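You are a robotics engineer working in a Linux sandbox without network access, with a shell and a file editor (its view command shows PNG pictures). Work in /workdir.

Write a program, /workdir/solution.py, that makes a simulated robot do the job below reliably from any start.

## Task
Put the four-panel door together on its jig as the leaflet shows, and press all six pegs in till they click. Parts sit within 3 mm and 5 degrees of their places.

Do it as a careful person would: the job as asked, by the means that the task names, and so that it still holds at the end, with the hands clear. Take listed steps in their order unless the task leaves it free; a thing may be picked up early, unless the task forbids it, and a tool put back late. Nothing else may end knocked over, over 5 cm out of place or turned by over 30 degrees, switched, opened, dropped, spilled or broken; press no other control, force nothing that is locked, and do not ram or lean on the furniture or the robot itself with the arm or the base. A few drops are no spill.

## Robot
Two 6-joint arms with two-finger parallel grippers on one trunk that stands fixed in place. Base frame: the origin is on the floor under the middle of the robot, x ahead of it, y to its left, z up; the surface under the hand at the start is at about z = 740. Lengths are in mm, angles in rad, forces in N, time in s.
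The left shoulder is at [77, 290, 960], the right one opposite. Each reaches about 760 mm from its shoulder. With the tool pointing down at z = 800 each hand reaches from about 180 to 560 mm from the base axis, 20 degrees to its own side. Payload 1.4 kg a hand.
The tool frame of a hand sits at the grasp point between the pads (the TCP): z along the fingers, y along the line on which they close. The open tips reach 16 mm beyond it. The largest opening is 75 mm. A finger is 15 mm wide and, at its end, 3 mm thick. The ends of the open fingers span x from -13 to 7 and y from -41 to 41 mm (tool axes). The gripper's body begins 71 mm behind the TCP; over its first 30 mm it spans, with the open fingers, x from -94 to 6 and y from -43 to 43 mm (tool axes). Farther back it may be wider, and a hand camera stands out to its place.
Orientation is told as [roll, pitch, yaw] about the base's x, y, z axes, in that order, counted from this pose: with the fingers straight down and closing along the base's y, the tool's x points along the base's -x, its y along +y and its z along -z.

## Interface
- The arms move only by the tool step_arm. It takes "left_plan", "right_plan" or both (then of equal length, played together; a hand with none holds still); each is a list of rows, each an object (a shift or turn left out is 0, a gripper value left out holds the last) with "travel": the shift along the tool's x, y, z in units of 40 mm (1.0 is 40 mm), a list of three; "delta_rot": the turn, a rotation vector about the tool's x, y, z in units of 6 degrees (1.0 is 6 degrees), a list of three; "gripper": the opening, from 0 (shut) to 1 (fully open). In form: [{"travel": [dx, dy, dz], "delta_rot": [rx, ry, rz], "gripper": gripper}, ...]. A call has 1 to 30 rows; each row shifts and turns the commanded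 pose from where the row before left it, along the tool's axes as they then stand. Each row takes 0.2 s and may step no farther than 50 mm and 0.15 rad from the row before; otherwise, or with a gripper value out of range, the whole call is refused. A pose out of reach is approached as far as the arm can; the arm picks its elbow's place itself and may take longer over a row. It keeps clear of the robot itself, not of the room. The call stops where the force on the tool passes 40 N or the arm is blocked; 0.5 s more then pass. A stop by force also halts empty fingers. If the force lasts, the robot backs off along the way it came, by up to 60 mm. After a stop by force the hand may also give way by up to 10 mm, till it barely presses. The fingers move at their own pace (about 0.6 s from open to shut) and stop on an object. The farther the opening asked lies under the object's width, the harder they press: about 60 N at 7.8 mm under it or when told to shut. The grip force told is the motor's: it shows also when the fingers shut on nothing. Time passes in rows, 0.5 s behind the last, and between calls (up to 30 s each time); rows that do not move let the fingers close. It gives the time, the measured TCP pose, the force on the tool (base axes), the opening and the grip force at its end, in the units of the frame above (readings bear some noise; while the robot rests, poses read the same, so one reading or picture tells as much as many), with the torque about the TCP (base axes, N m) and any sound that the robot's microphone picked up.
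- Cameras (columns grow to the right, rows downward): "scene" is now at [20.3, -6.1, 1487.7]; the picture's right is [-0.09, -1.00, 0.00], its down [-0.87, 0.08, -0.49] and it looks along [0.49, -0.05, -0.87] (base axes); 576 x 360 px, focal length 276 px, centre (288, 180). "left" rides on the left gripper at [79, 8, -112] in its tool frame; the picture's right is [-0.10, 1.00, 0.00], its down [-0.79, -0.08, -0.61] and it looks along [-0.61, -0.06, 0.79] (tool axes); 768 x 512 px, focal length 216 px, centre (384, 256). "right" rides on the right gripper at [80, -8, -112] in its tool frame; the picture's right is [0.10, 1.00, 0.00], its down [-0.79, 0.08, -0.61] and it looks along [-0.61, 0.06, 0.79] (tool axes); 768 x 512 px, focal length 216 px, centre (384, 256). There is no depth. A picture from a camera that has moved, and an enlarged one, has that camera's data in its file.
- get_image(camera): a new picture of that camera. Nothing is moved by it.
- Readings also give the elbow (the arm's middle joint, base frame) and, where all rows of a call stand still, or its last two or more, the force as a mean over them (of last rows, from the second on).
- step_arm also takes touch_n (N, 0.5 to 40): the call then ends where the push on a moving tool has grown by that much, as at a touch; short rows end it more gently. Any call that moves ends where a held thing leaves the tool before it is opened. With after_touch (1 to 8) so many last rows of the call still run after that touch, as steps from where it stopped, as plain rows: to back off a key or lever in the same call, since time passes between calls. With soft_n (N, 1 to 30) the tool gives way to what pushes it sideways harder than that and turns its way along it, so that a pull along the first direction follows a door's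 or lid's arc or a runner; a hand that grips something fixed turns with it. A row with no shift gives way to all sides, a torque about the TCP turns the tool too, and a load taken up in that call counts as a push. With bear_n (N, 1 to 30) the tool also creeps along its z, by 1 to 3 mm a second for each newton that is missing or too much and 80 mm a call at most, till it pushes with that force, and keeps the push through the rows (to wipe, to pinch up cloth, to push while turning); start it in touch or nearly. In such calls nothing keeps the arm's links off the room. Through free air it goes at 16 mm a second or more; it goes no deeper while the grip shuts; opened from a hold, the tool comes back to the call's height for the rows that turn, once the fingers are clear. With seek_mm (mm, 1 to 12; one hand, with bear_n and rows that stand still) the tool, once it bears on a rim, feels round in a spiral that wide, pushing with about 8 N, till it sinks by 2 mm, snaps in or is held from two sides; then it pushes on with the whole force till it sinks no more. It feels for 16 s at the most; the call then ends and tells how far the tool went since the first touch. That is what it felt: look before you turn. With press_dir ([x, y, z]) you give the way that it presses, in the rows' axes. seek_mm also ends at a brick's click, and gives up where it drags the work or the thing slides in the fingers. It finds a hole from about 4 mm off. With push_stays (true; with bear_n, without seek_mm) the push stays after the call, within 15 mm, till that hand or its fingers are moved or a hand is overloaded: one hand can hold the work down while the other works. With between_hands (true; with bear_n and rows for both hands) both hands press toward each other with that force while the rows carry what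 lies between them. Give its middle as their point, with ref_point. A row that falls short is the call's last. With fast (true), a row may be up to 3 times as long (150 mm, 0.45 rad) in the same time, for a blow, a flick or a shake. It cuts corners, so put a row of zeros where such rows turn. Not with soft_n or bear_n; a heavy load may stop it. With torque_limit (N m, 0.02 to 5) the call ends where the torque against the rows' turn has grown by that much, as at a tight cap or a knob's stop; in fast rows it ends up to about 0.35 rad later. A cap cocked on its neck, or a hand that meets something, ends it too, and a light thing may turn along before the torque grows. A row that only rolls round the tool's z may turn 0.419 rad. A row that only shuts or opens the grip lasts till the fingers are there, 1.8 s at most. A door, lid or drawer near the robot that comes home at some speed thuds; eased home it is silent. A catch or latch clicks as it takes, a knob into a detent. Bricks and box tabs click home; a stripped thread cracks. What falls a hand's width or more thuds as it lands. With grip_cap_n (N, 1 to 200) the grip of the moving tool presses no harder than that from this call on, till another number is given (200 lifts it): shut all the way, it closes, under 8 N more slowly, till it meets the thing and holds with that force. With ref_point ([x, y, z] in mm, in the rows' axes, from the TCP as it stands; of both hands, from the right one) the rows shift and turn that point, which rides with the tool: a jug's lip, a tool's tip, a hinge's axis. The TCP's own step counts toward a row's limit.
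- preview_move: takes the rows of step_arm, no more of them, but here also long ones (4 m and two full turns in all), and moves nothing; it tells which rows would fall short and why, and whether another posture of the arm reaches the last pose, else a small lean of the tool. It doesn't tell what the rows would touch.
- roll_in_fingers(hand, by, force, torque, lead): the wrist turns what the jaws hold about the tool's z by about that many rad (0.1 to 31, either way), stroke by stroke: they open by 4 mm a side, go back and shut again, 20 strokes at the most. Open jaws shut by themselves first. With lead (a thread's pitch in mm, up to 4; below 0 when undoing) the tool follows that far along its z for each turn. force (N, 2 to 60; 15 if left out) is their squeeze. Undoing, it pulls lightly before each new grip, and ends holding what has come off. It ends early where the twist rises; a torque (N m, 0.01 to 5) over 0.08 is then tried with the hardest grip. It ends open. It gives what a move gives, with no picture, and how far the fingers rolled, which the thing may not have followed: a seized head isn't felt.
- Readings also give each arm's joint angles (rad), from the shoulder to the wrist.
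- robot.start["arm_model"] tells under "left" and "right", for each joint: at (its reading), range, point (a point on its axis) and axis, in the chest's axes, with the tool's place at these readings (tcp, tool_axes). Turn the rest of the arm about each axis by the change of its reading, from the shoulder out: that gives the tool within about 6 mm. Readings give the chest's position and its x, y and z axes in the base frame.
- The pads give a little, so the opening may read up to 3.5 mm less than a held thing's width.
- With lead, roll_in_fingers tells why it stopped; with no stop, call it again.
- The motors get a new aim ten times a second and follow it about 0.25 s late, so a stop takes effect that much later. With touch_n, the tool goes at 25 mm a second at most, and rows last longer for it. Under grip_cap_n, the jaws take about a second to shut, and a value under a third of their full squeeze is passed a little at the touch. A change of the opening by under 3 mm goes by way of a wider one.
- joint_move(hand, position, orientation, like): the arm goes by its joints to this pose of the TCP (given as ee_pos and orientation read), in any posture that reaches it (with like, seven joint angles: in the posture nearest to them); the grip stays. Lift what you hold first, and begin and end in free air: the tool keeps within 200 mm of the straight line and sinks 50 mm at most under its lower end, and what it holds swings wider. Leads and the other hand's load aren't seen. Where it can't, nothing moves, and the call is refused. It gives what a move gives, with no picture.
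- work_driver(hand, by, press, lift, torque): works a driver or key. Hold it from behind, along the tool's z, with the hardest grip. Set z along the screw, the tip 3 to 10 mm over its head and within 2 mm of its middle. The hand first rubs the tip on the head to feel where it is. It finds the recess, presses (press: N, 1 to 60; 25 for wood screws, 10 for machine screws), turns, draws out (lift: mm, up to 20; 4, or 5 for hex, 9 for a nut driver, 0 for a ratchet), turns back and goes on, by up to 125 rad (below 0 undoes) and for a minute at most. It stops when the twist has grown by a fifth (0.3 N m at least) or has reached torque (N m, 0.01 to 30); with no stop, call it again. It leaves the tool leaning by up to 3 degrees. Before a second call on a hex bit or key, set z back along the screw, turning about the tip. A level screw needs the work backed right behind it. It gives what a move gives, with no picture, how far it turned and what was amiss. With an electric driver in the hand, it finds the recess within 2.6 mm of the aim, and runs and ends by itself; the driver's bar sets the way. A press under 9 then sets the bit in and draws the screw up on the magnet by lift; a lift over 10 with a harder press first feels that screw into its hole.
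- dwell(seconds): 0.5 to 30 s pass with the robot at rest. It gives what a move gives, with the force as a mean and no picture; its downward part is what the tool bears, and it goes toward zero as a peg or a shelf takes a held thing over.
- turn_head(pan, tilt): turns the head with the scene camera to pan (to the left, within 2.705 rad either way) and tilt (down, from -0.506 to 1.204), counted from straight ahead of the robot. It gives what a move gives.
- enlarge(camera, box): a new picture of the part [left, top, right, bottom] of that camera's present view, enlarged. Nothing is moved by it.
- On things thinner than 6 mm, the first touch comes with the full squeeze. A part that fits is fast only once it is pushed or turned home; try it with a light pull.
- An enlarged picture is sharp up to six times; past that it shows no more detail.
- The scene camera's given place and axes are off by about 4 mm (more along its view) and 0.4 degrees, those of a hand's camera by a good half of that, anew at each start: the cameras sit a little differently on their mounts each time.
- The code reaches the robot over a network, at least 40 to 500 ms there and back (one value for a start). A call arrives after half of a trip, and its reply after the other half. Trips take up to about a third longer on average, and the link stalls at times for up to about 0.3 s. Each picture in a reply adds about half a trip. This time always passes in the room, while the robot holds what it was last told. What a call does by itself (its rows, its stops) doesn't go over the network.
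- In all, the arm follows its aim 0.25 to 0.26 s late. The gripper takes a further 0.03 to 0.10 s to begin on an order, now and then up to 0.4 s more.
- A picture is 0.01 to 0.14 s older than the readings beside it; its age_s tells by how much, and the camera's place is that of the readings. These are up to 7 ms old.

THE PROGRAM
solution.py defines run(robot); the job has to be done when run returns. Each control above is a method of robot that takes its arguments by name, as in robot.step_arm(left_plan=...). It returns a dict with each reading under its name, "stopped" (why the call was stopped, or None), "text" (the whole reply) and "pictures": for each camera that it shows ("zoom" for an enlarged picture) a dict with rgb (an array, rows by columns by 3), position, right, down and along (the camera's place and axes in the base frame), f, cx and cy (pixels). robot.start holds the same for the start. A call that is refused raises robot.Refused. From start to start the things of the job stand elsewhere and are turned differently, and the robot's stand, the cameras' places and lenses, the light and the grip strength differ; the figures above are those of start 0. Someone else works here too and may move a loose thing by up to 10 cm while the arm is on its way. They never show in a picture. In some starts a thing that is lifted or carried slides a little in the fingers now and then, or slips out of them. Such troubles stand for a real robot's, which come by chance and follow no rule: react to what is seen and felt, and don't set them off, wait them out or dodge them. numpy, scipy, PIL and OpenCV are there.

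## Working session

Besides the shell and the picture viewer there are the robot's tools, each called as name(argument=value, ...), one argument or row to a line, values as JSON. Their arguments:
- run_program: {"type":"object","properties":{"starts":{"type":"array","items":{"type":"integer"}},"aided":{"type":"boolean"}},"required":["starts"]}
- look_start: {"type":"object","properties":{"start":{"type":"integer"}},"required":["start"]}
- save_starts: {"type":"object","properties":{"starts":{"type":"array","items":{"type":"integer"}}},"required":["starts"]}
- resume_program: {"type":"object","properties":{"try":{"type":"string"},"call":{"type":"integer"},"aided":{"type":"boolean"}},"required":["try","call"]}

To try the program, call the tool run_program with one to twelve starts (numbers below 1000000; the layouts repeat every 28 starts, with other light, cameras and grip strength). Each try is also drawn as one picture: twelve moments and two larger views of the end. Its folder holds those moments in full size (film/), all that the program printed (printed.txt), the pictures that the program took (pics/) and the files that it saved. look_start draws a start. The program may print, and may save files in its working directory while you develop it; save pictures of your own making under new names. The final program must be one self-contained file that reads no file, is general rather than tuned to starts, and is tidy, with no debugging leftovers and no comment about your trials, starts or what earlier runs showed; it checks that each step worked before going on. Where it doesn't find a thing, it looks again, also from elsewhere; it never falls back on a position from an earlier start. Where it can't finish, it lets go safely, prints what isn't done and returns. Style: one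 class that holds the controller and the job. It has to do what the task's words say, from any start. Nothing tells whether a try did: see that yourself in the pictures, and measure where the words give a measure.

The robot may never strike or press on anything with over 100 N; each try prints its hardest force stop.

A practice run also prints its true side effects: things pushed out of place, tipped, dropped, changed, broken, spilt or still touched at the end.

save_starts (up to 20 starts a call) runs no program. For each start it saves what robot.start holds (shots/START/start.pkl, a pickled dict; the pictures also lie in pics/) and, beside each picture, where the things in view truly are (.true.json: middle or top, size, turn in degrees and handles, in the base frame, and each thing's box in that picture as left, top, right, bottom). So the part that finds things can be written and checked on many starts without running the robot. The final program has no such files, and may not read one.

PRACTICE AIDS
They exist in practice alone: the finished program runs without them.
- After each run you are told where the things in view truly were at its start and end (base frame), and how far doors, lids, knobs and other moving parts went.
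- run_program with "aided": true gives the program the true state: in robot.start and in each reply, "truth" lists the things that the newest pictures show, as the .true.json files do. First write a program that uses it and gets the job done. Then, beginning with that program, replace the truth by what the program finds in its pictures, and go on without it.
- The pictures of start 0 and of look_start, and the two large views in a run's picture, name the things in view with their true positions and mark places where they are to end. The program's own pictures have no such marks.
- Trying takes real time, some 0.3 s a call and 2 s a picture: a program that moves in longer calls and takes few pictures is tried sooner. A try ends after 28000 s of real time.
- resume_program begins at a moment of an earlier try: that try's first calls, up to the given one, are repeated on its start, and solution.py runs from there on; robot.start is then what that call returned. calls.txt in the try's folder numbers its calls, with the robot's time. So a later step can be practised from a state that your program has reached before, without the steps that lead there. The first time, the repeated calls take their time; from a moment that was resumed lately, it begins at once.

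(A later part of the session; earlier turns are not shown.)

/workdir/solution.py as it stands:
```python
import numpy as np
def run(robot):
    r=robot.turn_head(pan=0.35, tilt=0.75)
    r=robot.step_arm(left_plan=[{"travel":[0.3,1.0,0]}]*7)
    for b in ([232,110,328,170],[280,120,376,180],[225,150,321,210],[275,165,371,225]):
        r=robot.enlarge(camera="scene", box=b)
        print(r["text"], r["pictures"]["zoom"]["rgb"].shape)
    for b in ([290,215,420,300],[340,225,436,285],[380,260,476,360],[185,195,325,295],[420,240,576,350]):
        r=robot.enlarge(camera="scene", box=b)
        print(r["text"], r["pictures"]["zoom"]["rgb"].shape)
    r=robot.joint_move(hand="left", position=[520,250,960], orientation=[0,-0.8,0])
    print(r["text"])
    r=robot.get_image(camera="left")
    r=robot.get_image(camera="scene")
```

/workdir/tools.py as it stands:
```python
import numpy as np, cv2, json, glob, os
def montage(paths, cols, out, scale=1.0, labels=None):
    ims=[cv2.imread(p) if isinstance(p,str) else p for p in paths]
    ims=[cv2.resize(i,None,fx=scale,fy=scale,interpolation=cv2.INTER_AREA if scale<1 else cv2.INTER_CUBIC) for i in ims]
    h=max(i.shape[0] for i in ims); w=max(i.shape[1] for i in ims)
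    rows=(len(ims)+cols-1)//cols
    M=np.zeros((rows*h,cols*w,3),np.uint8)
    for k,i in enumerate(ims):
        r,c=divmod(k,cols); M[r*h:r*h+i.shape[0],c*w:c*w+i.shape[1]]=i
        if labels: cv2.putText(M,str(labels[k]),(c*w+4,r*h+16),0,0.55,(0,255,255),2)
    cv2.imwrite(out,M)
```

View /workdir/tmp/m1.png

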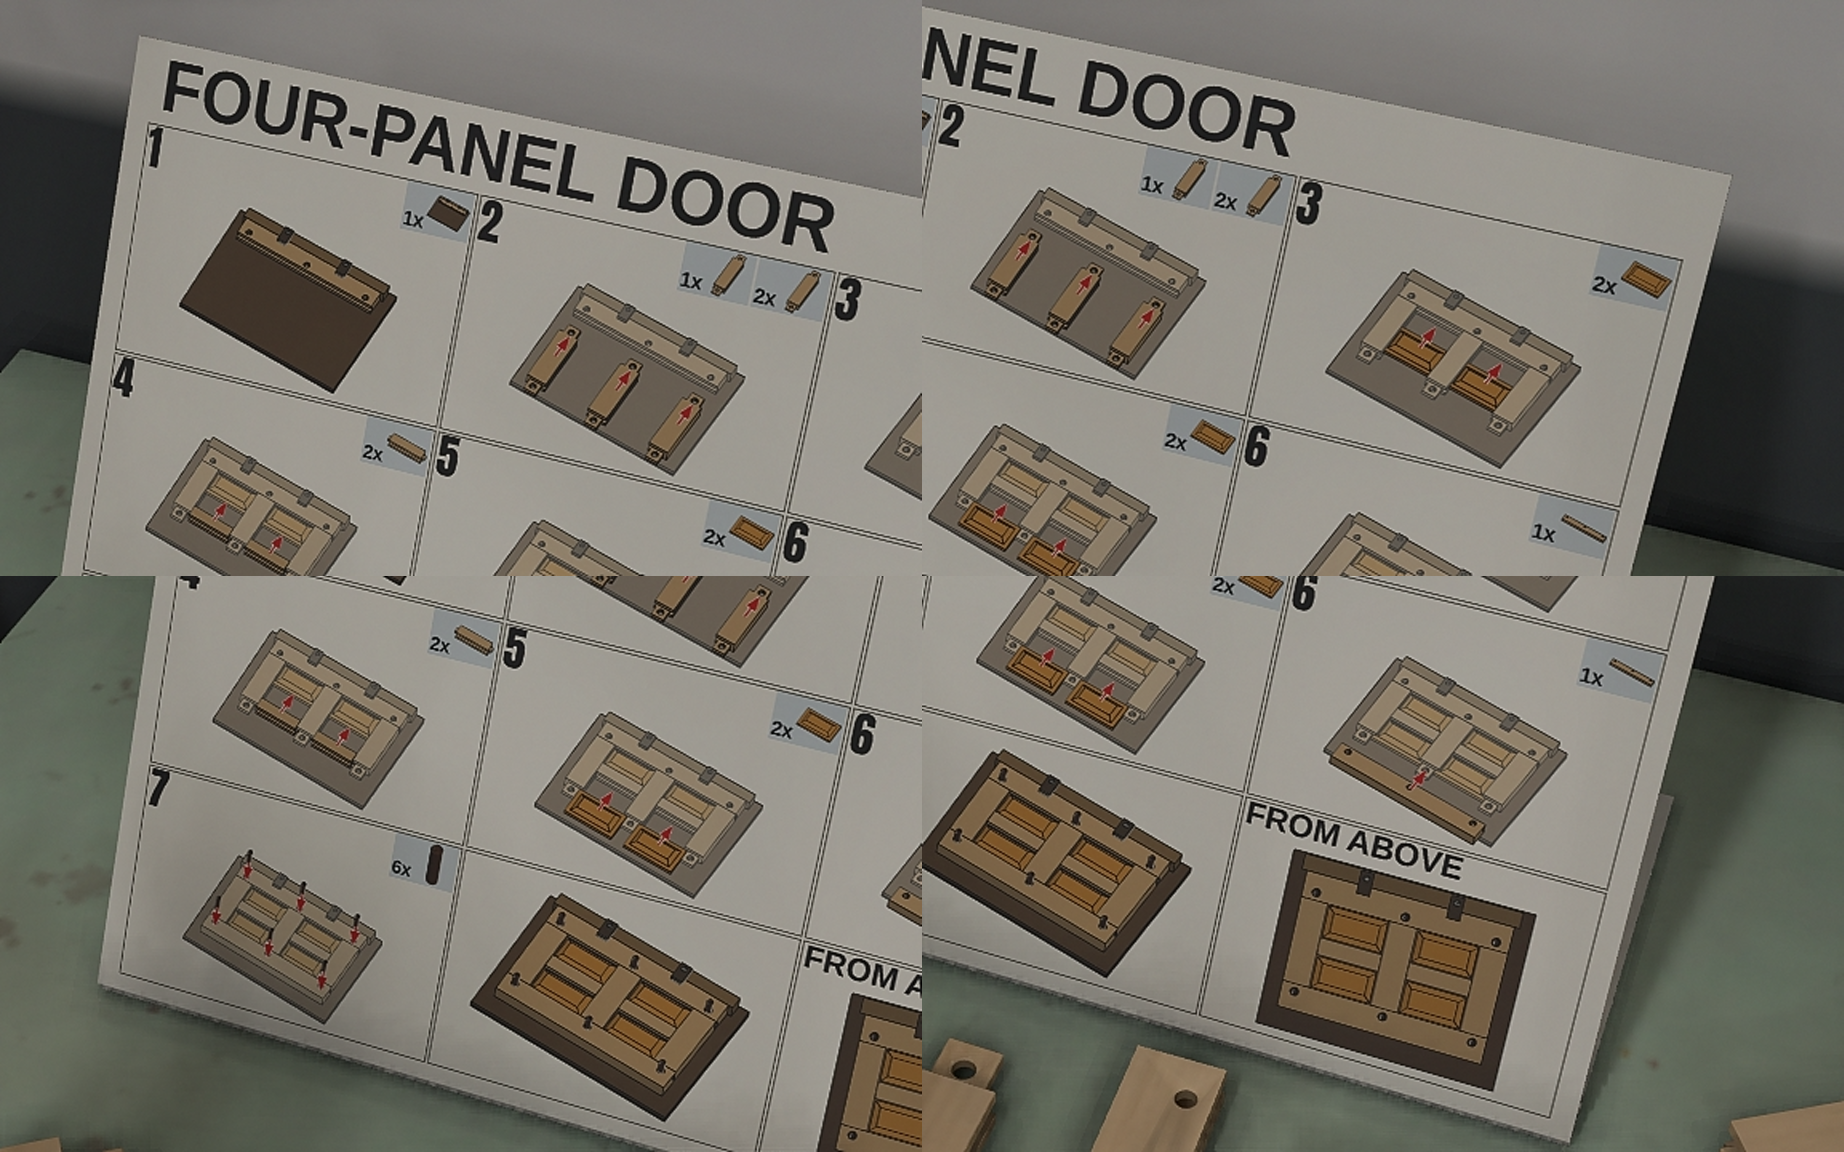

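View /workdir/tmp/m2.png

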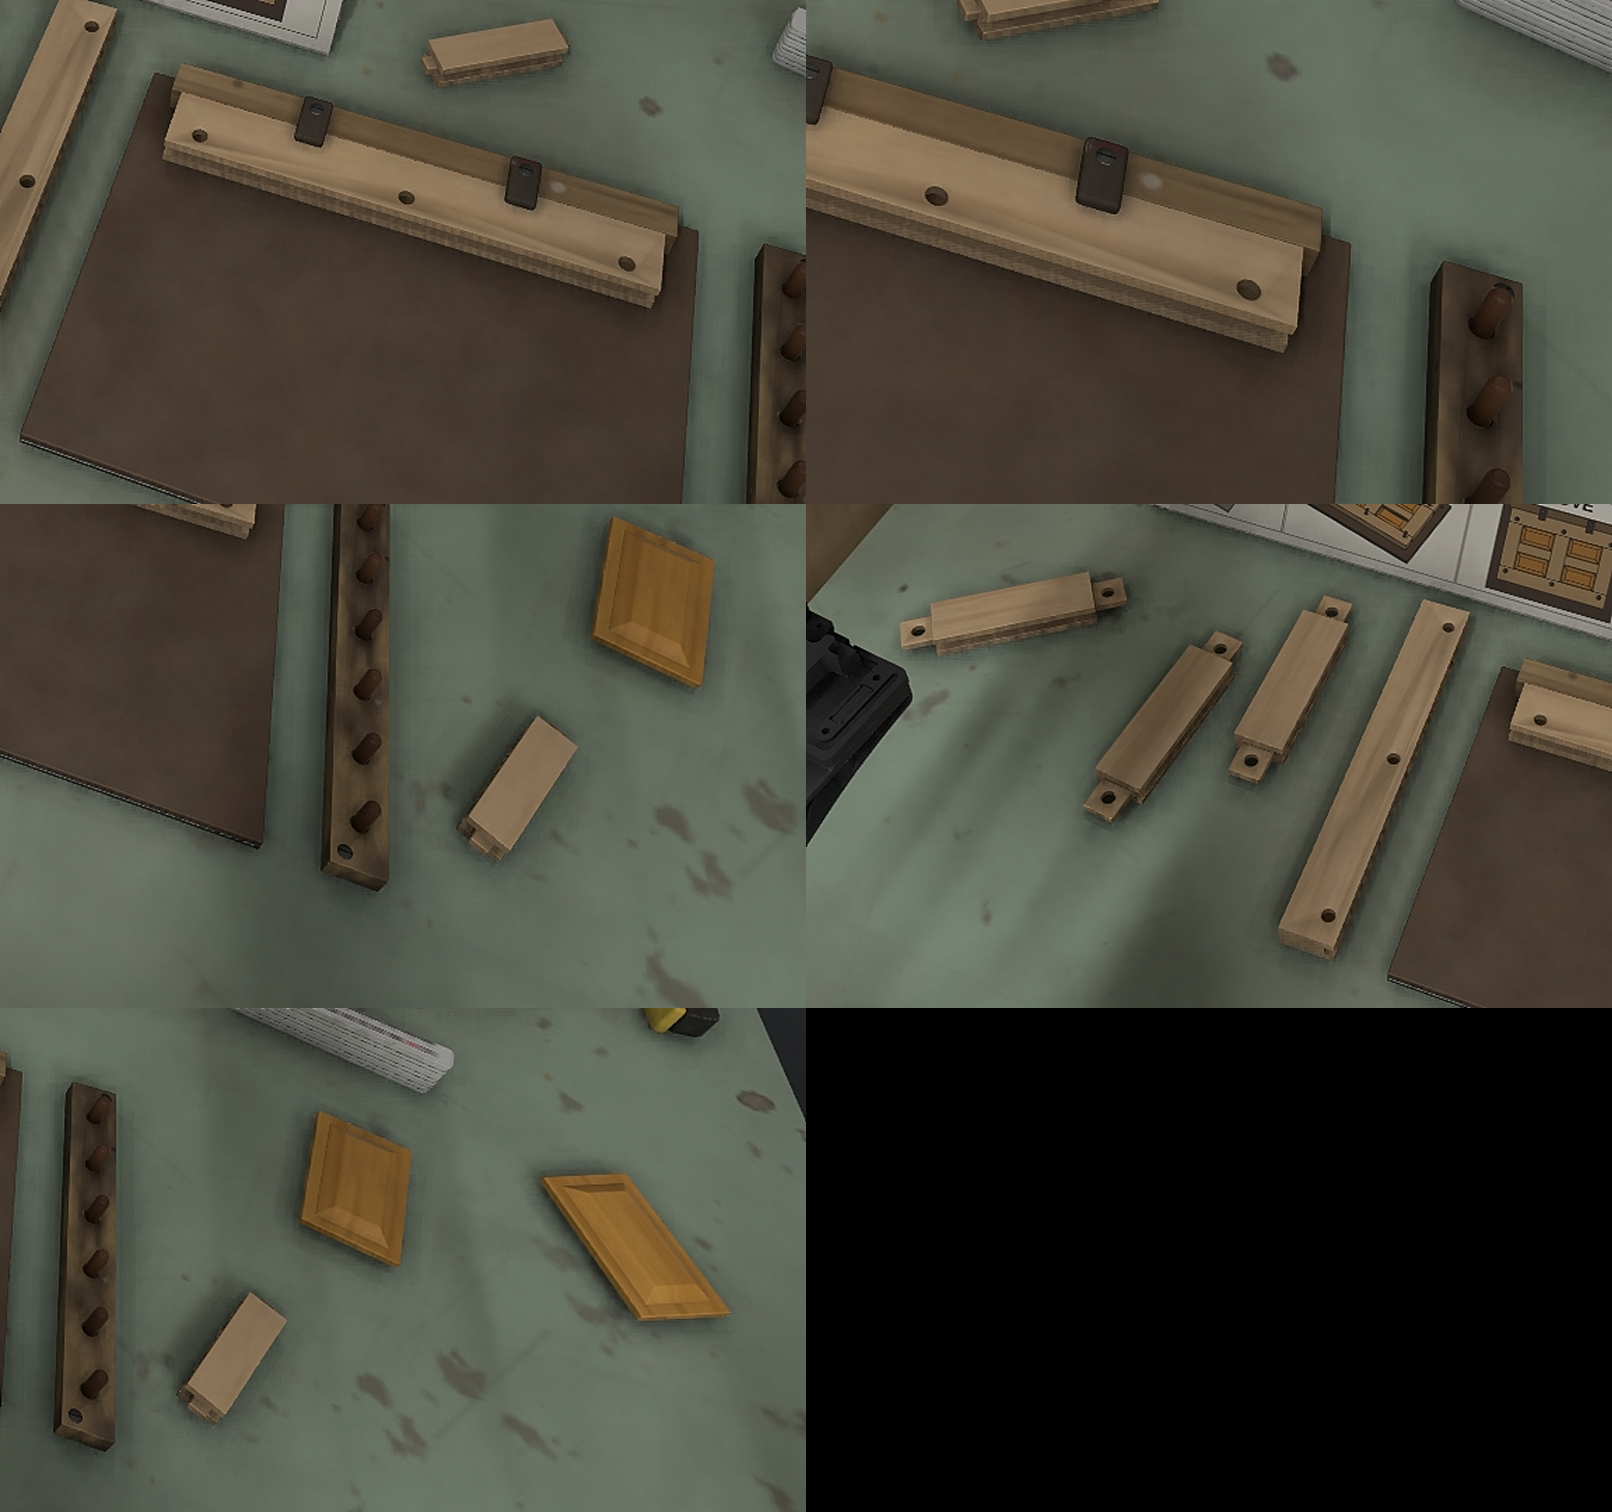

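```bash
cd /workdir
cat > exp_base.py <<'E'
import numpy as np, pickle, json
from scipy.spatial.transform import Rotation as Rot
R0=np.diag([-1.,1.,-1.])
def rpy(o): return Rot.from_euler("xyz",o).as_matrix()@R0
def proj(p,X):
    d=np.asarray(X,float)-p["position"]; z=d@p["along"]
    return np.stack([p["cx"]+p["f"]*(d@p["right"])/z,p["cy"]+p["f"]*(d@p["down"])/z],-1)
def zoom(robot,cam,pic,X,k=6):
    u=proj(pic,X); H,W=pic["rgb"].shape[:2]; w,h=W/k,H/k
    l=float(np.clip(u[0]-w/2,0,W-w)); t=float(np.clip(u[1]-h/2,0,H-h))
    return robot.enlarge(camera=cam,box=[l,t,l+w,t+h])
E
cat exp_base.py > solution.py; cat >> solution.py <<'E'
def run(robot):
    def view(hand,pos,ori,pts,k=4):
        r=robot.joint_move(hand=hand, position=pos, orientation=ori)
        print(r[hand+"_ee_pos"],r[hand+"_orientation"],r["stopped"])
        p=robot.get_image(camera=hand)["pictures"][hand]
        for X in pts:
            z=zoom(robot,hand,p,X,k)
    view("left",[420,60,830],[0,0,0],[[511,199,749],[420,199,749],[560,100,755],[560,0,755]],4)
    view("left",[400,400,800],[0,0,0],[[440,345,749],[520,481,749]],4)
    view("left",[400,250,800],[0,0,0],[[440,345,749],[400,199,749]],4)
    view("right",[400,-300,800],[0,0,0],[[420,-255,749],[406,-194,760],[303,-329,749]],4)
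E
```

```text
(no output)
```

run_program(
  starts=[0],
)

```text
start 0: the program ran to its end; ended at 7 s after 19 calls; force stops 0; side effects: none; picture: runs/005_start0/film.png
truly, at the start (base frame, mm): end rail middle [548.0, 275.0, 749.0], turned -92.0 degrees; lock rail middle [536.0, 481.0, 749.0], turned 36.0 degrees; end rail middle [492.0, 341.0, 749.0], turned -97.0 degrees; short muntin middle [692.0, -32.0, 749.0], turned 122.0 degrees; raised panel middle [233.0, -219.0, 749.0], turned 17.0 degrees; raised panel middle [598.0, -354.0, 749.0], turned -12.0 degrees; short muntin middle [457.0, -273.0, 749.0], turned -28.0 degrees; raised panel middle [303.0, -329.0, 749.0], turned 56.0 degrees; raised panel middle [614.0, -509.0, 749.0], turned 23.0 degrees; loose door stile middle [511.0, 199.0, 749.0], turned 180.0 degrees; walnut peg middle [406.0, -194.0, 761.0], turned -90.0 degrees; walnut peg middle [442.0, -194.0, 761.0], turned -90.0 degrees; walnut peg middle [478.0, -194.0, 761.0], turned -90.0 degrees; walnut peg middle [514.0, -194.0, 761.0], turned -90.0 degrees; door jig middle [497.0, 0.0, 756.0], turned -90.0 degrees
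truly, at the end (base frame, mm): end rail middle [548.0, 275.0, 749.0], turned -92.0 degrees; lock rail middle [536.0, 481.0, 749.0], turned 36.0 degrees; end rail middle [492.0, 341.0, 749.0], turned -97.0 degrees; short muntin middle [692.0, -32.0, 749.0], turned 122.0 degrees; raised panel middle [233.0, -219.0, 749.0], turned 17.0 degrees; raised panel middle [598.0, -354.0, 749.0], turned -12.0 degrees; short muntin middle [457.0, -273.0, 749.0], turned -28.0 degrees; raised panel middle [303.0, -329.0, 749.0], turned 56.0 degrees; raised panel middle [614.0, -509.0, 749.0], turned 23.0 degrees; loose door stile middle [511.0, 199.0, 749.0], turned 180.0 degrees; walnut peg middle [406.0, -194.0, 761.0], turned -90.0 degrees; walnut peg middle [442.0, -194.0, 761.0], turned -90.0 degrees; walnut peg middle [478.0, -194.0, 761.0], turned -90.0 degrees; walnut peg middle [514.0, -194.0, 761.0], turned -90.0 degrees; walnut peg middle [550.0, -194.0, 761.0], turned -90.0 degrees; walnut peg middle [586.0, -194.0, 761.0], turned -90.0 degrees
[419.7, 63.7, 832.4] [0.005, -0.004, -0.005] None
[397.9, 402.0, 795.6] [0.009, 0.018, 0.005] None
[399.8, 251.4, 796.0] [0.009, 0.011, -0.011] None
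[398.7, -298.3, 801.8] [0.005, -0.009, 0.009] None
```

```bash
cd /workdir; python3 -c "
from tools import *
p=sorted(glob.glob('runs/005_start0/pics/*.png'))[3:]
print(p)
z=[q for q in p if 'zoom' in q]; n=[q for q in p if 'zoom' not in q]
montage(n,2,'tmp/m1.png',1)
montage(z,3,'tmp/m2.png',.8)
"
```

```text
['runs/005_start0/pics/002_left.png', 'runs/005_start0/pics/003_zoom.png', 'runs/005_start0/pics/004_zoom.png', 'runs/005_start0/pics/005_zoom.png', 'runs/005_start0/pics/006_zoom.png', 'runs/005_start0/pics/008_left.png', 'runs/005_start0/pics/009_zoom.png', 'runs/005_start0/pics/010_zoom.png', 'runs/005_start0/pics/012_left.png', 'runs/005_start0/pics/013_zoom.png', 'runs/005_start0/pics/014_zoom.png', 'runs/005_start0/pics/017_right.png', 'runs/005_start0/pics/018_zoom.png', 'runs/005_start0/pics/019_zoom.png', 'runs/005_start0/pics/020_zoom.png']
```

View /workdir/tmp/m1.png

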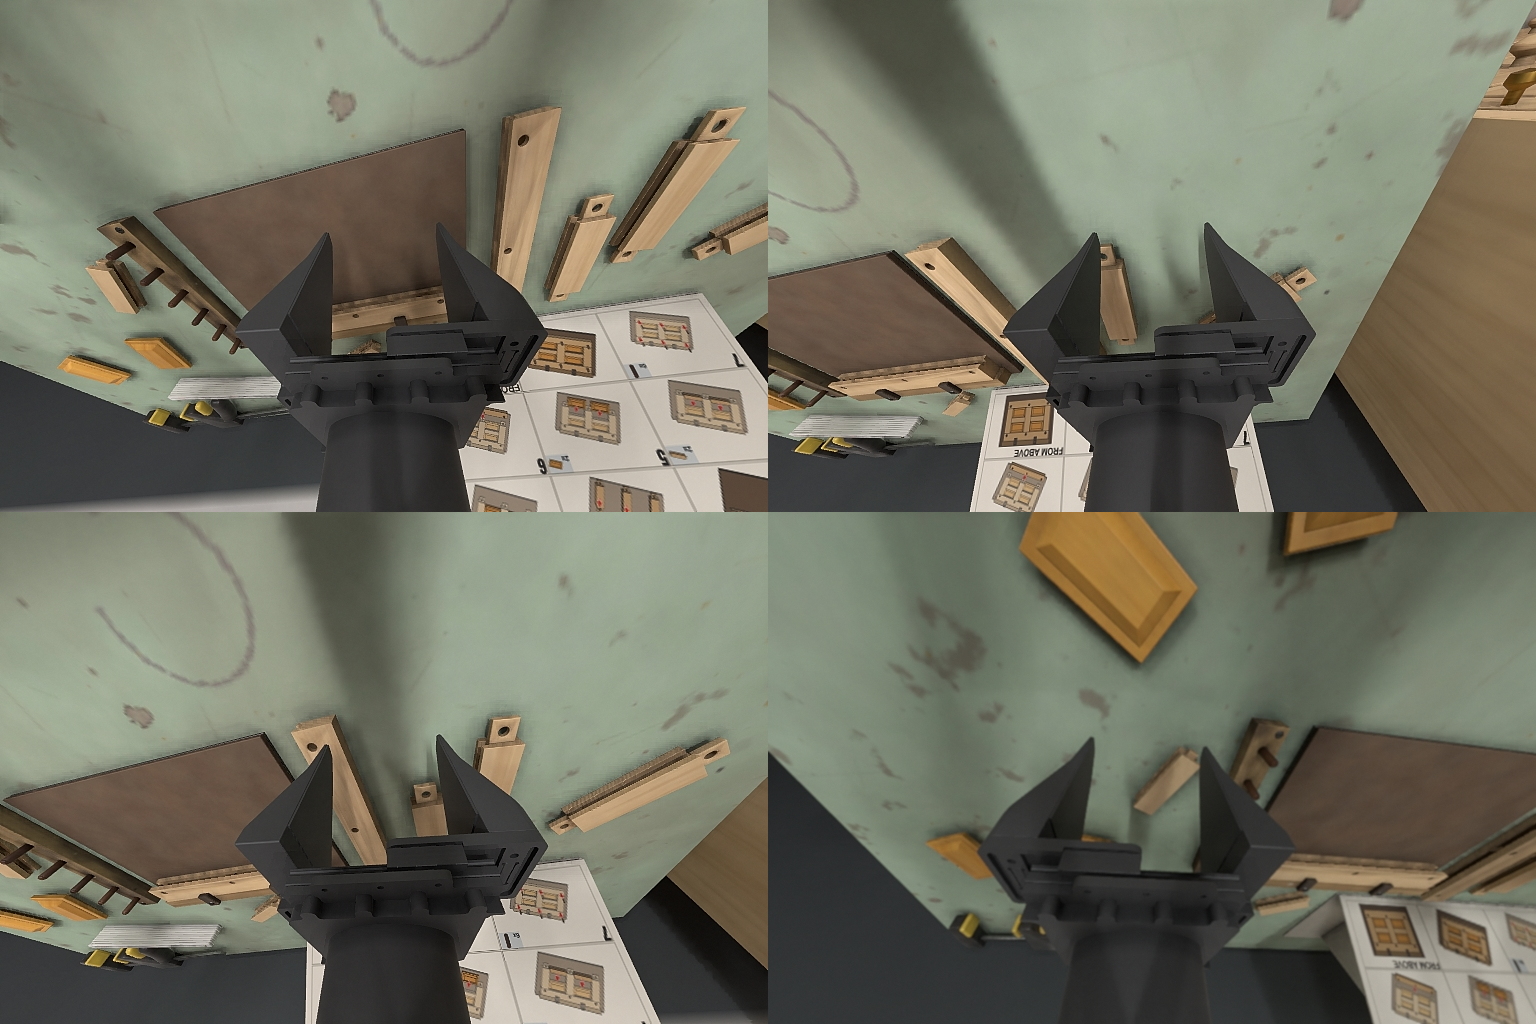

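View /workdir/tmp/m2.png

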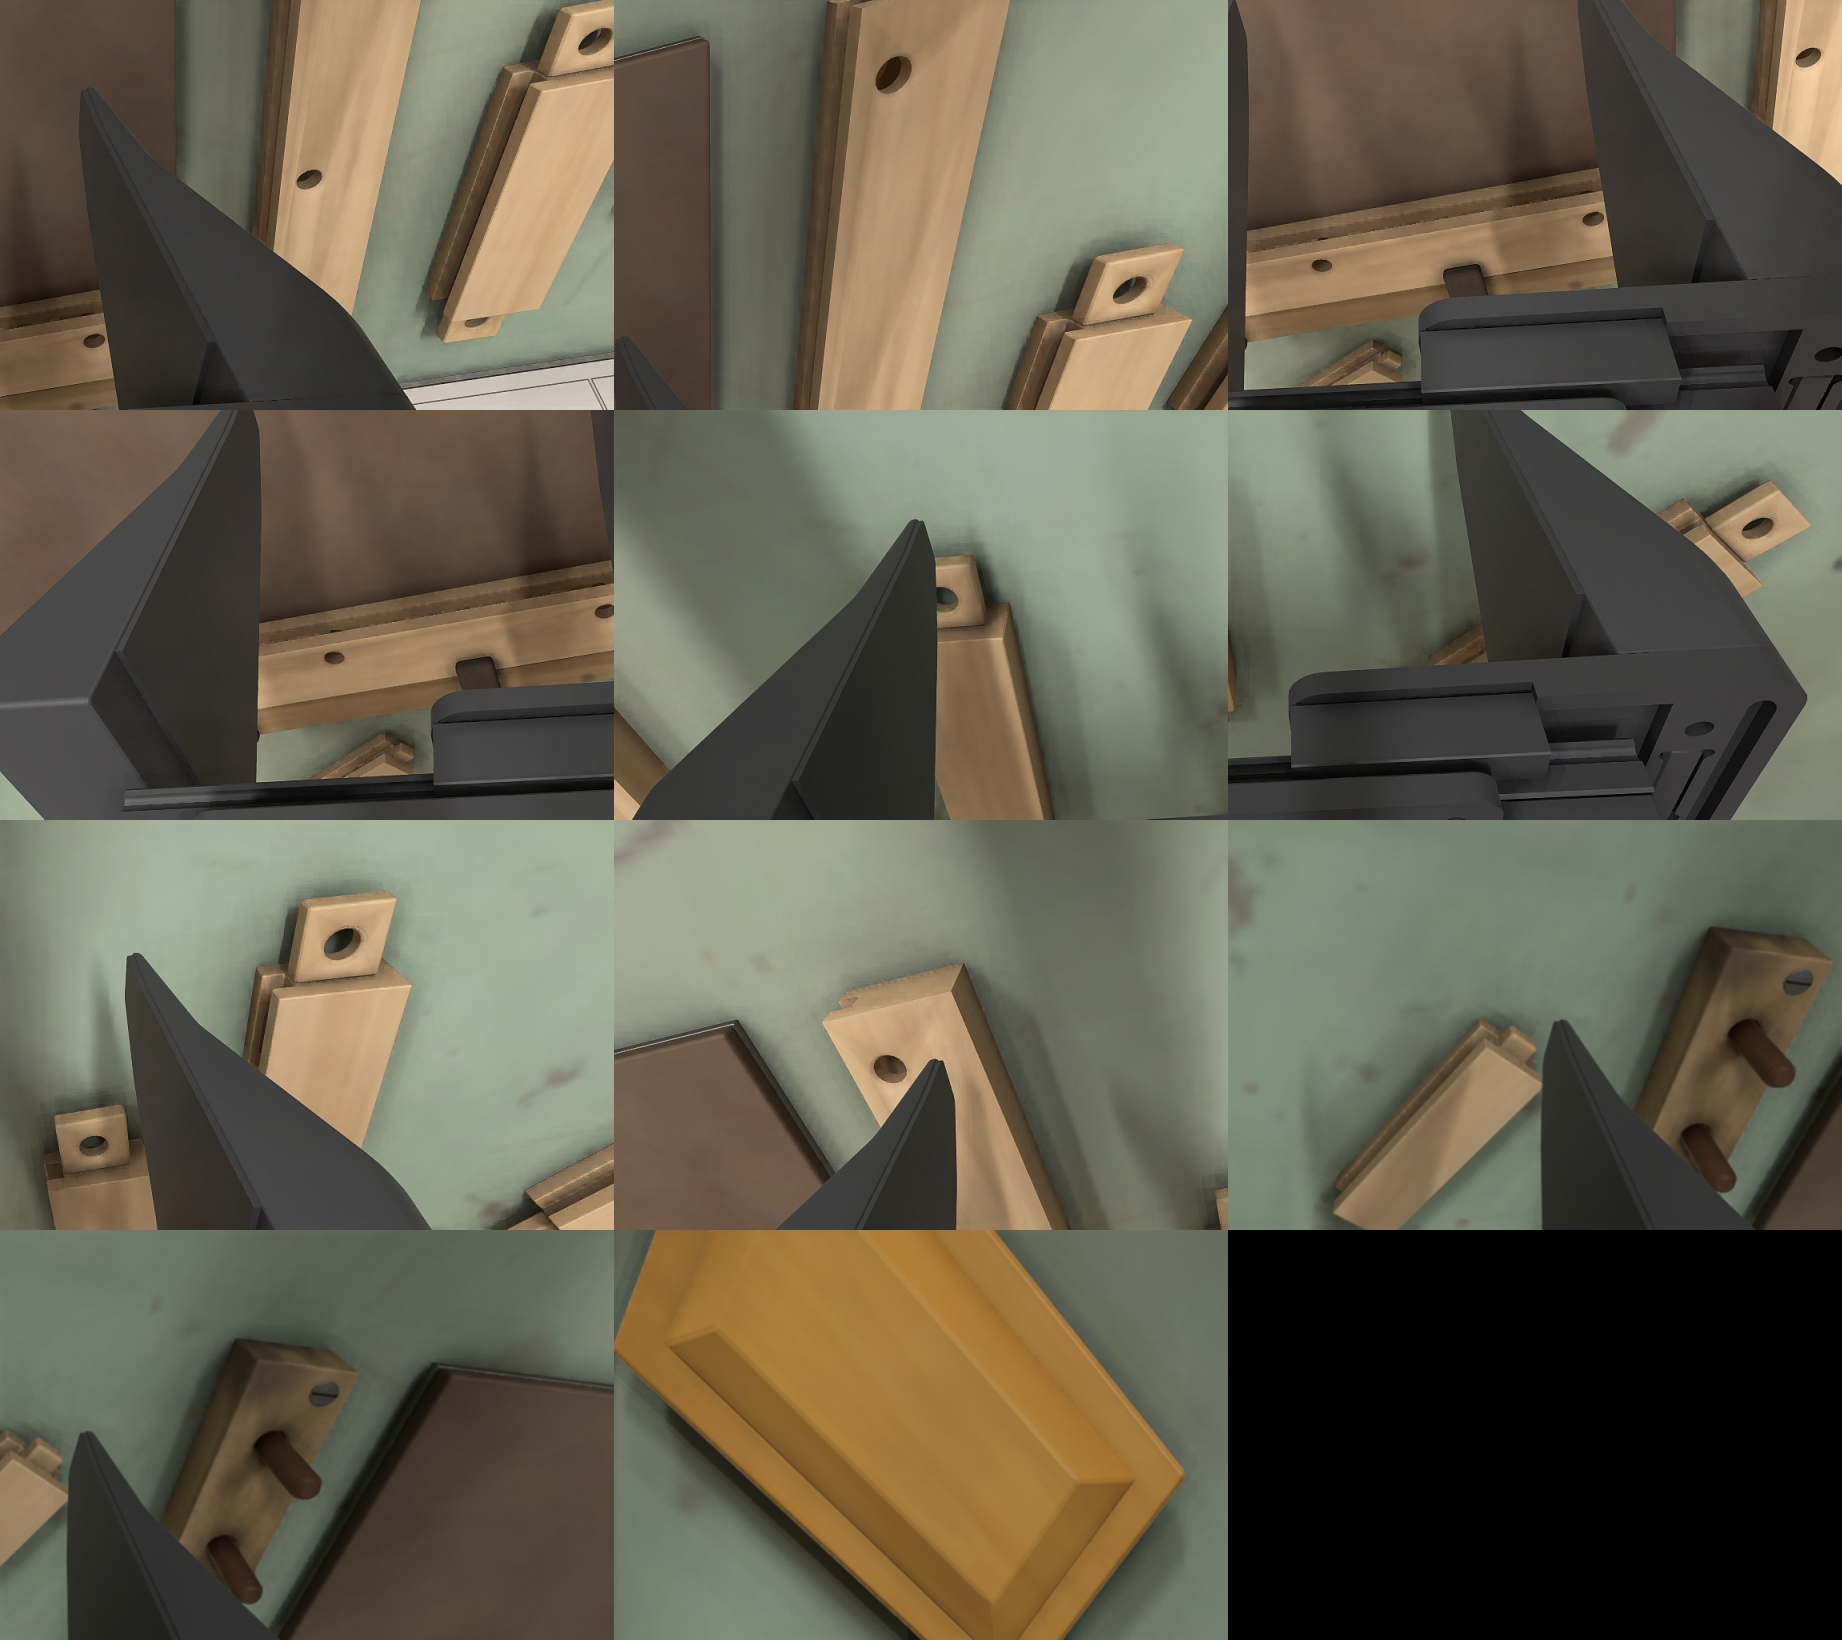

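```bash
cd /workdir; python3 -c "
import json,glob,pickle
for i in range(28):
    T={}
    for c in ('scene','left','right'):
        for t in json.load(open(f'shots/{i}/pics/000_{c}.true.json'))['things']:
            T[(t['name'],tuple(t['centre']))]=t
    s=''
    ab={'end rail':'E','lock rail':'L','short muntin':'M','raised panel':'P','loose door stile':'S','door jig':'J','walnut peg':'g'}
    L=sorted((ab.get(t['name'],t['name']),int(t['centre'][0]),int(t['centre'][1]),int(t['yaw']),int(t['centre'][2])) for t in T.values())
    g=[l for l in L if l[0]=='g']
    d=pickle.load(open(f'shots/{i}/start.pkl','rb'))
    print(i,' '.join(f'{a}({x},{y},{w})' for a,x,y,w,z in L if a!='g'),g[:1], 'f',d['pictures']['scene']['f'],d['pictures']['left']['f'],d['pictures']['right']['f'])
"
python3 -c "
import pickle,numpy as np
from exp_base import *
np.set_printoptions(precision=3,suppress=True)
for i in range(0,28,2):
    d=pickle.load(open(f'shots/{i}/start.pkl','rb'))
    s=''
    for h in ('left','right'):
        R=rpy(d[h+'_orientation']); p=d['pictures'][h]
        s+=f\" {np.round(R.T@(p['position']-d[h+'_ee_pos']),1)} {R.T@p['along']} {np.round(d[h+'_ee_pos'])}\"
    print(i,s,d['pictures']['scene']['position'],d['chest position'])
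"
```

```text
0 E(492,341,-97) E(548,275,-92) J(497,0,-90) L(536,481,36) M(457,-273,-28) M(692,-32,122) P(233,-219,17) P(303,-329,56) P(598,-354,-12) P(614,-509,23) S(511,199,180) [('g', 406, -194, -90, 761)] f 275.8 215.5 215.5
1 E(486,219,81) E(568,284,94) L(290,337,-123) M(422,-498,-12) M(671,-64,80) P(353,-377,-69) P(502,-408,-5) P(622,-303,14) P(656,-540,28) S(511,149,180) [('g', 406, -244, -90, 761)] f 292.3 215.5 215.5
2 E(548,261,81) E(587,343,-86) L(600,466,-145) M(268,-243,-50) M(460,-292,-3) P(366,-361,-162) P(427,-473,-111) P(611,-490,128) P(620,-344,14) S(542,184,179) [('g', 406, -194, -90, 761)] f 225.9 215.5 215.5
3 E(344,340,90) E(583,276,-91) J(497,0,-90) L(383,416,-96) M(319,-160,-107) M(703,-68,-67) P(297,-326,-112) P(524,-379,-109) P(610,-498,-169) P(623,-256,178) S(404,205,3) [('g', 406, -194, -90, 761)] f 277.8 215.5 215.5
4 E(442,348,-97) E(505,265,-89) L(480,437,-107) M(486,-265,10) M(564,-362,-111) P(454,-515,27) P(459,-348,35) P(642,-237,86) P(664,-490,90) S(511,211,179) [('g', 406, -194, -90, 761)] f 278.9 215.5 215.5
5 E(516,338,-91) E(526,265,97) J(497,0,-90) L(314,350,-14) M(293,-110,-60) M(507,-246,-30) P(274,-337,-135) P(489,-344,4) P(523,-521,-4) P(738,-99,86) S(511,199,180) [('g', 406, -194, -90, 761)] f 230.3 215.5 215.5
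6 E(476,336,88) E(505,265,-89) L(524,438,-134) M(311,-164,117) M(505,-263,-180) P(384,-324,-21) P(436,-475,48) P(501,-329,-10) P(562,-454,-143) S(432,208,-180) [('g', 406, -194, -90, 761)] f 266.3 215.5 215.5
7 E(461,357,100) E(523,260,-88) L(520,461,98) M(431,-432,157) M(680,-11,80) P(232,-228,7) P(319,-348,-174) P(452,-311,108) P(586,-437,-116) S(494,192,-177) [('g', 406, -194, -90, 761)] f 239.7 215.5 215.5
8 E(449,455,-84) E(499,371,-87) L(332,586,135) M(466,-177,170) M(598,-324,37) P(216,-12,62) P(324,-264,-97) P(465,-387,-138) P(601,-239,-178) S(482,302,180) [('g', 406, -94, -90, 761)] f 232.8 215.5 215.5
9 E(500,262,-86) E(514,324,-85) L(501,425,-84) M(270,-15,-56) M(669,-36,44) P(284,-234,19) P(421,-469,-119) P(593,-338,-172) P(621,-460,5) S(479,193,179) [('g', 406, -194, -90, 761)] f 263.8 215.5 215.5
10 E(483,382,-105) E(563,532,14) L(441,553,-19) M(362,-404,-166) M(602,-190,-172) P(311,-303,-103) P(322,-71,-108) P(476,-263,-27) P(609,-272,-19) S(455,255,-175) [('g', 406, -144, -90, 761)] f 224.7 215.5 215.5
11 E(581,311,-94) E(697,386,-180) J(547,50,-90) L(406,501,61) M(394,-242,43) M(541,-343,-168) P(322,-370,160) P(506,-244,-14) P(662,-333,-70) P(750,-45,-122) S(540,242,-177) [('g', 456, -144, -90, 761)] f 234.4 215.5 215.5
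12 E(491,355,-90) E(492,270,-92) L(502,482,94) M(243,-201,41) M(321,-362,-145) P(438,-296,-59) P(445,-398,5) P(589,-473,-27) P(595,-308,-145) S(496,210,180) [('g', 406, -194, -90, 761)] f 288.4 215.5 215.5
13 E(504,212,90) E(580,278,-100) J(546,-50,-90) L(416,345,161) M(299,-250,-144) M(322,-140,26) P(461,-507,59) P(575,-472,17) P(584,-365,85) P(721,-553,14) S(535,146,174) [('g', 456, -244, -90, 761)] f 241.4 215.5 215.5
14 E(559,261,-97) E(619,354,-97) L(457,415,-38) M(327,-14,166) M(537,-289,-75) P(361,-210,159) P(449,-444,-137) P(593,-407,61) P(734,-41,-80) S(555,192,177) [('g', 456, -194, -90, 761)] f 255.1 215.5 215.5
15 E(301,370,108) E(447,287,-86) J(497,0,-90) L(581,463,-60) M(503,-272,-1) M(651,-297,87) P(304,-337,-157) P(408,-510,11) P(530,-349,161) P(567,-467,-53) S(550,200,176) [('g', 406, -194, -90, 761)] f 218.3 215.5 215.5
16 E(482,327,-89) E(521,273,-90) J(497,0,-90) L(420,438,100) M(257,-123,-161) M(678,-104,15) P(257,-315,-85) P(419,-380,-80) P(566,-505,17) P(597,-366,-131) S(523,202,176) [('g', 406, -194, -90, 761)] f 224.6 215.5 215.5
17 E(361,359,65) E(390,257,96) J(497,0,-90) L(596,366,-10) M(287,-74,-171) M(727,-73,102) P(321,-281,-7) P(481,-432,107) P(539,-273,3) P(598,-400,4) S(511,199,180) [('g', 406, -194, -90, 761)] f 242.4 215.5 215.5
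18 E(398,215,10) E(565,195,-84) L(547,347,-145) M(317,-213,114) M(697,-249,2) P(351,-425,89) P(364,-578,56) P(502,-470,3) P(591,-622,118) S(520,92,-177) [('g', 406, -294, -90, 761)] f 242.1 215.5 215.5
19 E(507,446,-90) E(519,377,-92) L(575,608,37) M(543,-350,153) M(718,133,-9) P(263,-113,56) P(279,100,69) P(319,-335,-88) P(491,-239,56) S(488,297,-175) [('g', 406, -94, -90, 761)] f 217.4 215.5 215.5
20 E(498,310,-93) E(579,470,-166) L(286,440,-35) M(273,-115,-17) M(295,-294,136) P(293,53,77) P(419,-429,107) P(450,-306,65) P(570,-295,-61) S(523,253,-180) [('g', 406, -144, -90, 761)] f 245.3 215.5 215.5
21 E(505,231,-90) E(550,161,-95) J(496,-100,-90) L(555,317,-61) M(270,-293,91) M(593,-383,88) P(424,-540,15) P(433,-652,145) P(469,-387,-159) P(598,-517,172) S(511,99,180) [('g', 406, -294, -90, 761)] f 241.3 215.5 215.5
22 E(444,364,-86) E(535,273,88) J(497,0,-90) L(502,481,62) M(295,-58,-30) M(591,-282,-67) P(326,-279,10) P(444,-329,156) P(569,-401,-2) P(581,-527,102) S(476,204,-174) [('g', 406, -194, -90, 761)] f 255.1 215.5 215.5
23 E(463,493,63) E(557,332,87) J(497,0,-90) L(343,380,-90) M(509,-337,107) M(667,44,122) P(392,-475,-144) P(530,-499,178) P(633,-280,66) P(644,-448,-95) S(496,224,-162) [('g', 406, -194, -90, 761)] f 238.4 215.5 215.5
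24 E(514,267,-89) E(570,321,-93) J(497,0,-90) L(571,459,157) M(424,-505,-161) M(436,-319,146) P(322,-405,126) P(332,-284,-1) P(562,-382,170) P(562,-293,6) S(505,199,179) [('g', 406, -194, -90, 761)] f 240.8 215.5 215.5
25 E(368,284,-61) E(536,253,-89) J(497,0,-90) L(543,458,-165) M(619,-380,178) M(637,-291,74) P(275,-196,-66) P(433,-423,-8) P(529,-296,147) P(609,-513,-26) S(485,183,180) [('g', 406, -194, -90, 761)] f 216.8 215.5 215.5
26 E(489,336,-92) E(495,263,-80) J(497,0,-90) L(457,486,85) M(293,-271,9) M(618,-246,29) P(424,-493,-112) P(464,-298,95) P(564,-401,-4) P(580,-486,176) S(534,194,-177) [('g', 406, -194, -90, 761)] f 287.6 215.5 215.5
27 E(400,410,-118) E(504,170,-92) L(457,103,-87) M(332,-399,88) M(757,-223,-111) P(388,-564,122) P(529,-370,12) P(558,-628,-133) P(613,-484,155) S(383,265,-20) [('g', 406, -294, -90, 761)] f 251.2 215.5 215.5
0  [  80.2    6.9 -112.5] [-0.609 -0.059  0.791] [309. 136. 959.] [  79.5   -8.1 -111.9] [-0.609  0.059  0.791] [ 252. -474.  958.] [  20.3   -6.1 1487.7] [0.2, 0.0, 959.9]
2  [  79.8    7.  -112.3] [-0.61  -0.059  0.79 ] [315. 105. 960.] [  79.2   -8.4 -112.1] [-0.61  0.06  0.79] [ 239. -490. 1002.] [  28.6   -1.6 1496.9] [0.1, 0.0, 960.0]
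4  [  78.4    7.9 -112.2] [-0.609 -0.059  0.791] [ 261.   86. 1014.] [  79.1   -7.  -112.5] [-0.608  0.061  0.791] [ 330. -215.  958.] [  24.7    1.7 1492.2] [-0.1, -0.0, 959.8]
6  [  80.2    8.9 -112.3] [-0.61 -0.06  0.79] [313. 103. 959.] [  80.3   -7.6 -112. ] [-0.61  0.06  0.79] [ 304. -548.  960.] [  20.2   -4.7 1487.6] [0.1, 0.1, 959.9]
8  [  79.5    7.  -112.3] [-0.609 -0.061  0.791] [309. 134. 959.] [  78.8   -7.8 -112.6] [-0.607  0.058  0.792] [ 304. -140.  959.] [  15.6   10.4 1483.9] [-0.1, -0.0, 960.1]
10  [  78.7    8.7 -112. ] [-0.611 -0.061  0.789] [358. 175. 960.] [  79.4   -6.9 -112.3] [-0.609  0.058  0.791] [ 298. -154. 1002.] [  19.6    4.  1487. ] [0.0, 0.2, 960.1]
12  [  78.8    7.2 -112.5] [-0.609 -0.06   0.791] [ 265.   78. 1012.] [  78.4   -7.4 -112.1] [-0.608  0.06   0.792] [ 345. -191.  959.] [  17.9    2.  1485.3] [0.1, 0.2, 960.0]
14  [  80.4    8.5 -112.4] [-0.61  -0.059  0.79 ] [ 256.  104. 1020.] [  80.1   -8.2 -112. ] [-0.609  0.061  0.791] [ 337. -211.  959.] [  21.7   -3.7 1489. ] [-0.0, -0.0, 960.1]
16  [  79.1    6.8 -112.3] [-0.61  -0.059  0.79 ] [326.  88. 960.] [  78.9   -8.  -111.9] [-0.61   0.058  0.79 ] [ 256. -469.  957.] [  22.8  -12.8 1491.4] [0.1, -0.1, 959.9]
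18  [  78.3    7.6 -112.4] [-0.61  -0.057  0.79 ] [ 269.   43. 1004.] [  78.5   -7.1 -112.3] [-0.609  0.062  0.791] [ 268. -581.  960.] [  25.2   -5.1 1492.9] [0.1, 0.2, 960.0]
20  [  80.3    8.  -112.8] [-0.609 -0.06   0.791] [307. 139. 959.] [  80.4   -8.4 -112.2] [-0.609  0.06   0.791] [ 290. -165. 1004.] [  16.9   10.9 1485.2] [-0.2, -0.0, 959.9]
22  [  80.5    7.3 -112.4] [-0.608 -0.06   0.792] [318. 100. 959.] [  79.9   -8.7 -112. ] [-0.609  0.059  0.791] [ 252. -478.  988.] [  10.7    6.5 1477.6] [-0.1, -0.0, 960.1]
24  [  78.8    6.8 -112.4] [-0.609 -0.059  0.791] [326.  85. 959.] [  78.9   -7.8 -112.3] [-0.609  0.06   0.791] [ 226. -500.  995.] [  29.1   -4.2 1497.7] [0.0, 0.1, 960.0]
26  [  78.7    6.7 -112.2] [-0.611 -0.06   0.79 ] [317. 102. 960.] [  78.5   -7.7 -111.9] [-0.61  0.06  0.79] [ 242. -488. 1001.] [  19.7   -0.6 1487. ] [0.1, 0.0, 960.0]
```

```bash
cd /workdir; cat >> tools.py <<'E'
def load(path):
    p=json.load(open(path[:-4]+'.json')); p={k:(np.array(v) if isinstance(v,list) else v) for k,v in p.items()}
    p['rgb']=cv2.imread(path)[:,:,::-1].copy(); return p
def proj(p,X):
    d=np.asarray(X,float)-p["position"]; z=d@p["along"]
    return np.stack([p["cx"]+p["f"]*(d@p["right"])/z,p["cy"]+p["f"]*(d@p["down"])/z],-1)
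def back(p,u,z):
    u=np.asarray(u,float)
    d=p['along']+((u[...,0:1]-p['cx'])*p['right']+(u[...,1:2]-p['cy'])*p['down'])/p['f']
    return p['position']+d*((z-p['position'][2])/d[...,2:3])
def ortho(p,z,x0,x1,y0,y1,s=4,grid=10,gain=1.5):
    ys=np.arange(y1,y0,-1/s); xs=np.arange(x1,x0,-1/s)
    X,Y=np.meshgrid(xs,ys,indexing='ij'); u=proj(p,np.stack([X,Y,np.full_like(X,z)],-1)).astype(np.float32)-0.5
    im=cv2.remap(p['rgb'][:,:,::-1].copy(),u[...,0],u[...,1],cv2.INTER_CUBIC)
    im=np.clip(im*gain,0,255).astype(np.uint8)
    for x in range(int(np.ceil(x0/grid))*grid,int(x1),grid):
        r=int(round((x1-x)*s)); cv2.putText(im,str(x),(0,r),0,.35,(0,255,255),1)
        for y in range(int(np.ceil(y0/grid))*grid,int(y1),grid):
            c=int(round((y1-y)*s)); cv2.circle(im,(c,r),1,(255,255,0),-1)
    for y in range(int(np.ceil(y0/grid))*grid,int(y1),grid*2):
        c=int(round((y1-y)*s)); cv2.putText(im,str(y),(c-8,10),0,.35,(0,255,255),1)
    return im
E
python3 -c "
from tools import *
np.set_printoptions(precision=1,suppress=True)
p=load('runs/004_start0/pics/007_zoom.png')
a=ortho(p,766,530,630,-165,165,4.5)
cv2.imwrite('tmp/m1.png',a)
s=1/1.4
for n,u,z in [('holes',[(199,135),(406,197),(627,263)],766),('stile',[(177,93),(163,142),(666,231),(661,293)],766),('board',[(155,73),(20,436),(699,231)],748),('fence',[(180,63),(679,206)],766)]:
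    print(n,back(p,np.array(u)*s,z))
p=load('runs/004_start0/pics/010_zoom.png')
for n,u,z in [('loose holes',[(1448-806,627-504),(1393-806,759-504),(1328-806,915-504)],758),('loose',[(1423-806,600-504),(1470-806,610-504),(1281-806,928-504),(1337-806,944-504)],758),('rail',[(1303-806,610-504),(1347-806,620-504),(1234-806,737-504),(1281-806,750-504)],758),('ten',[(1332-806,611-504),(1251-806,761-504),(1228-806,771-504),(1258-806,780-504)],752)]:
    print(n,back(p,np.array(u)*s,z))
p=load('runs/004_start0/pics/009_zoom.png')
for n,u,z in [('board',[(262,843-504)],748),('rack',[(326,862-504),(388,881-504)],758),('munt',[(540,716-504),(577,747-504),(468,818-504),(508,850-504)],758)]:
    print(n,back(p,np.array(u)*s,z))
"
```

```text
holes [[ 562.5  111.5  766. ]
 [ 562.3   -1.5  766. ]
 [ 562.2 -114.4  766. ]]
stile [[ 585.5  130.4  766. ]
 [ 551.4  128.6  766. ]
 [ 588.4 -131.8  766. ]
 [ 550.6 -131.9  766. ]]
board [[ 608.1  148.7  748. ]
 [ 377.5  148.5  748. ]
 [ 607.9 -152.2  748. ]]
fence [[ 606.2  134.5  766. ]
 [ 606.4 -137.2  766. ]]
loose holes [[620.4 191.8 758. ]
 [507.2 191.6 758. ]
 [395.  191.4 758. ]]
loose [[637.3 215.8 758. ]
 [640.  182.1 758. ]
 [378.3 213.8 758. ]
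 [380.4 180.1 758. ]]
rail [[599.8 291.4 758. ]
 [602.1 259.4 758. ]
 [487.5 293.  758. ]
 [488.8 260.8 758. ]]
ten [[610.6 274.  752. ]
 [478.3 277.4 752. ]
 [466.5 288.  752. ]
 [467.  267.6 752. ]]
board [[ 378.2 -151.9  748. ]]
rack [[ 375.5 -180.2  758. ]
 [ 376.9 -209.4  758. ]]
munt [[ 491.8 -285.9  758. ]
 [ 480.7 -303.2  758. ]
 [ 422.4 -247.7  758. ]
 [ 413.  -266.   758. ]]
```

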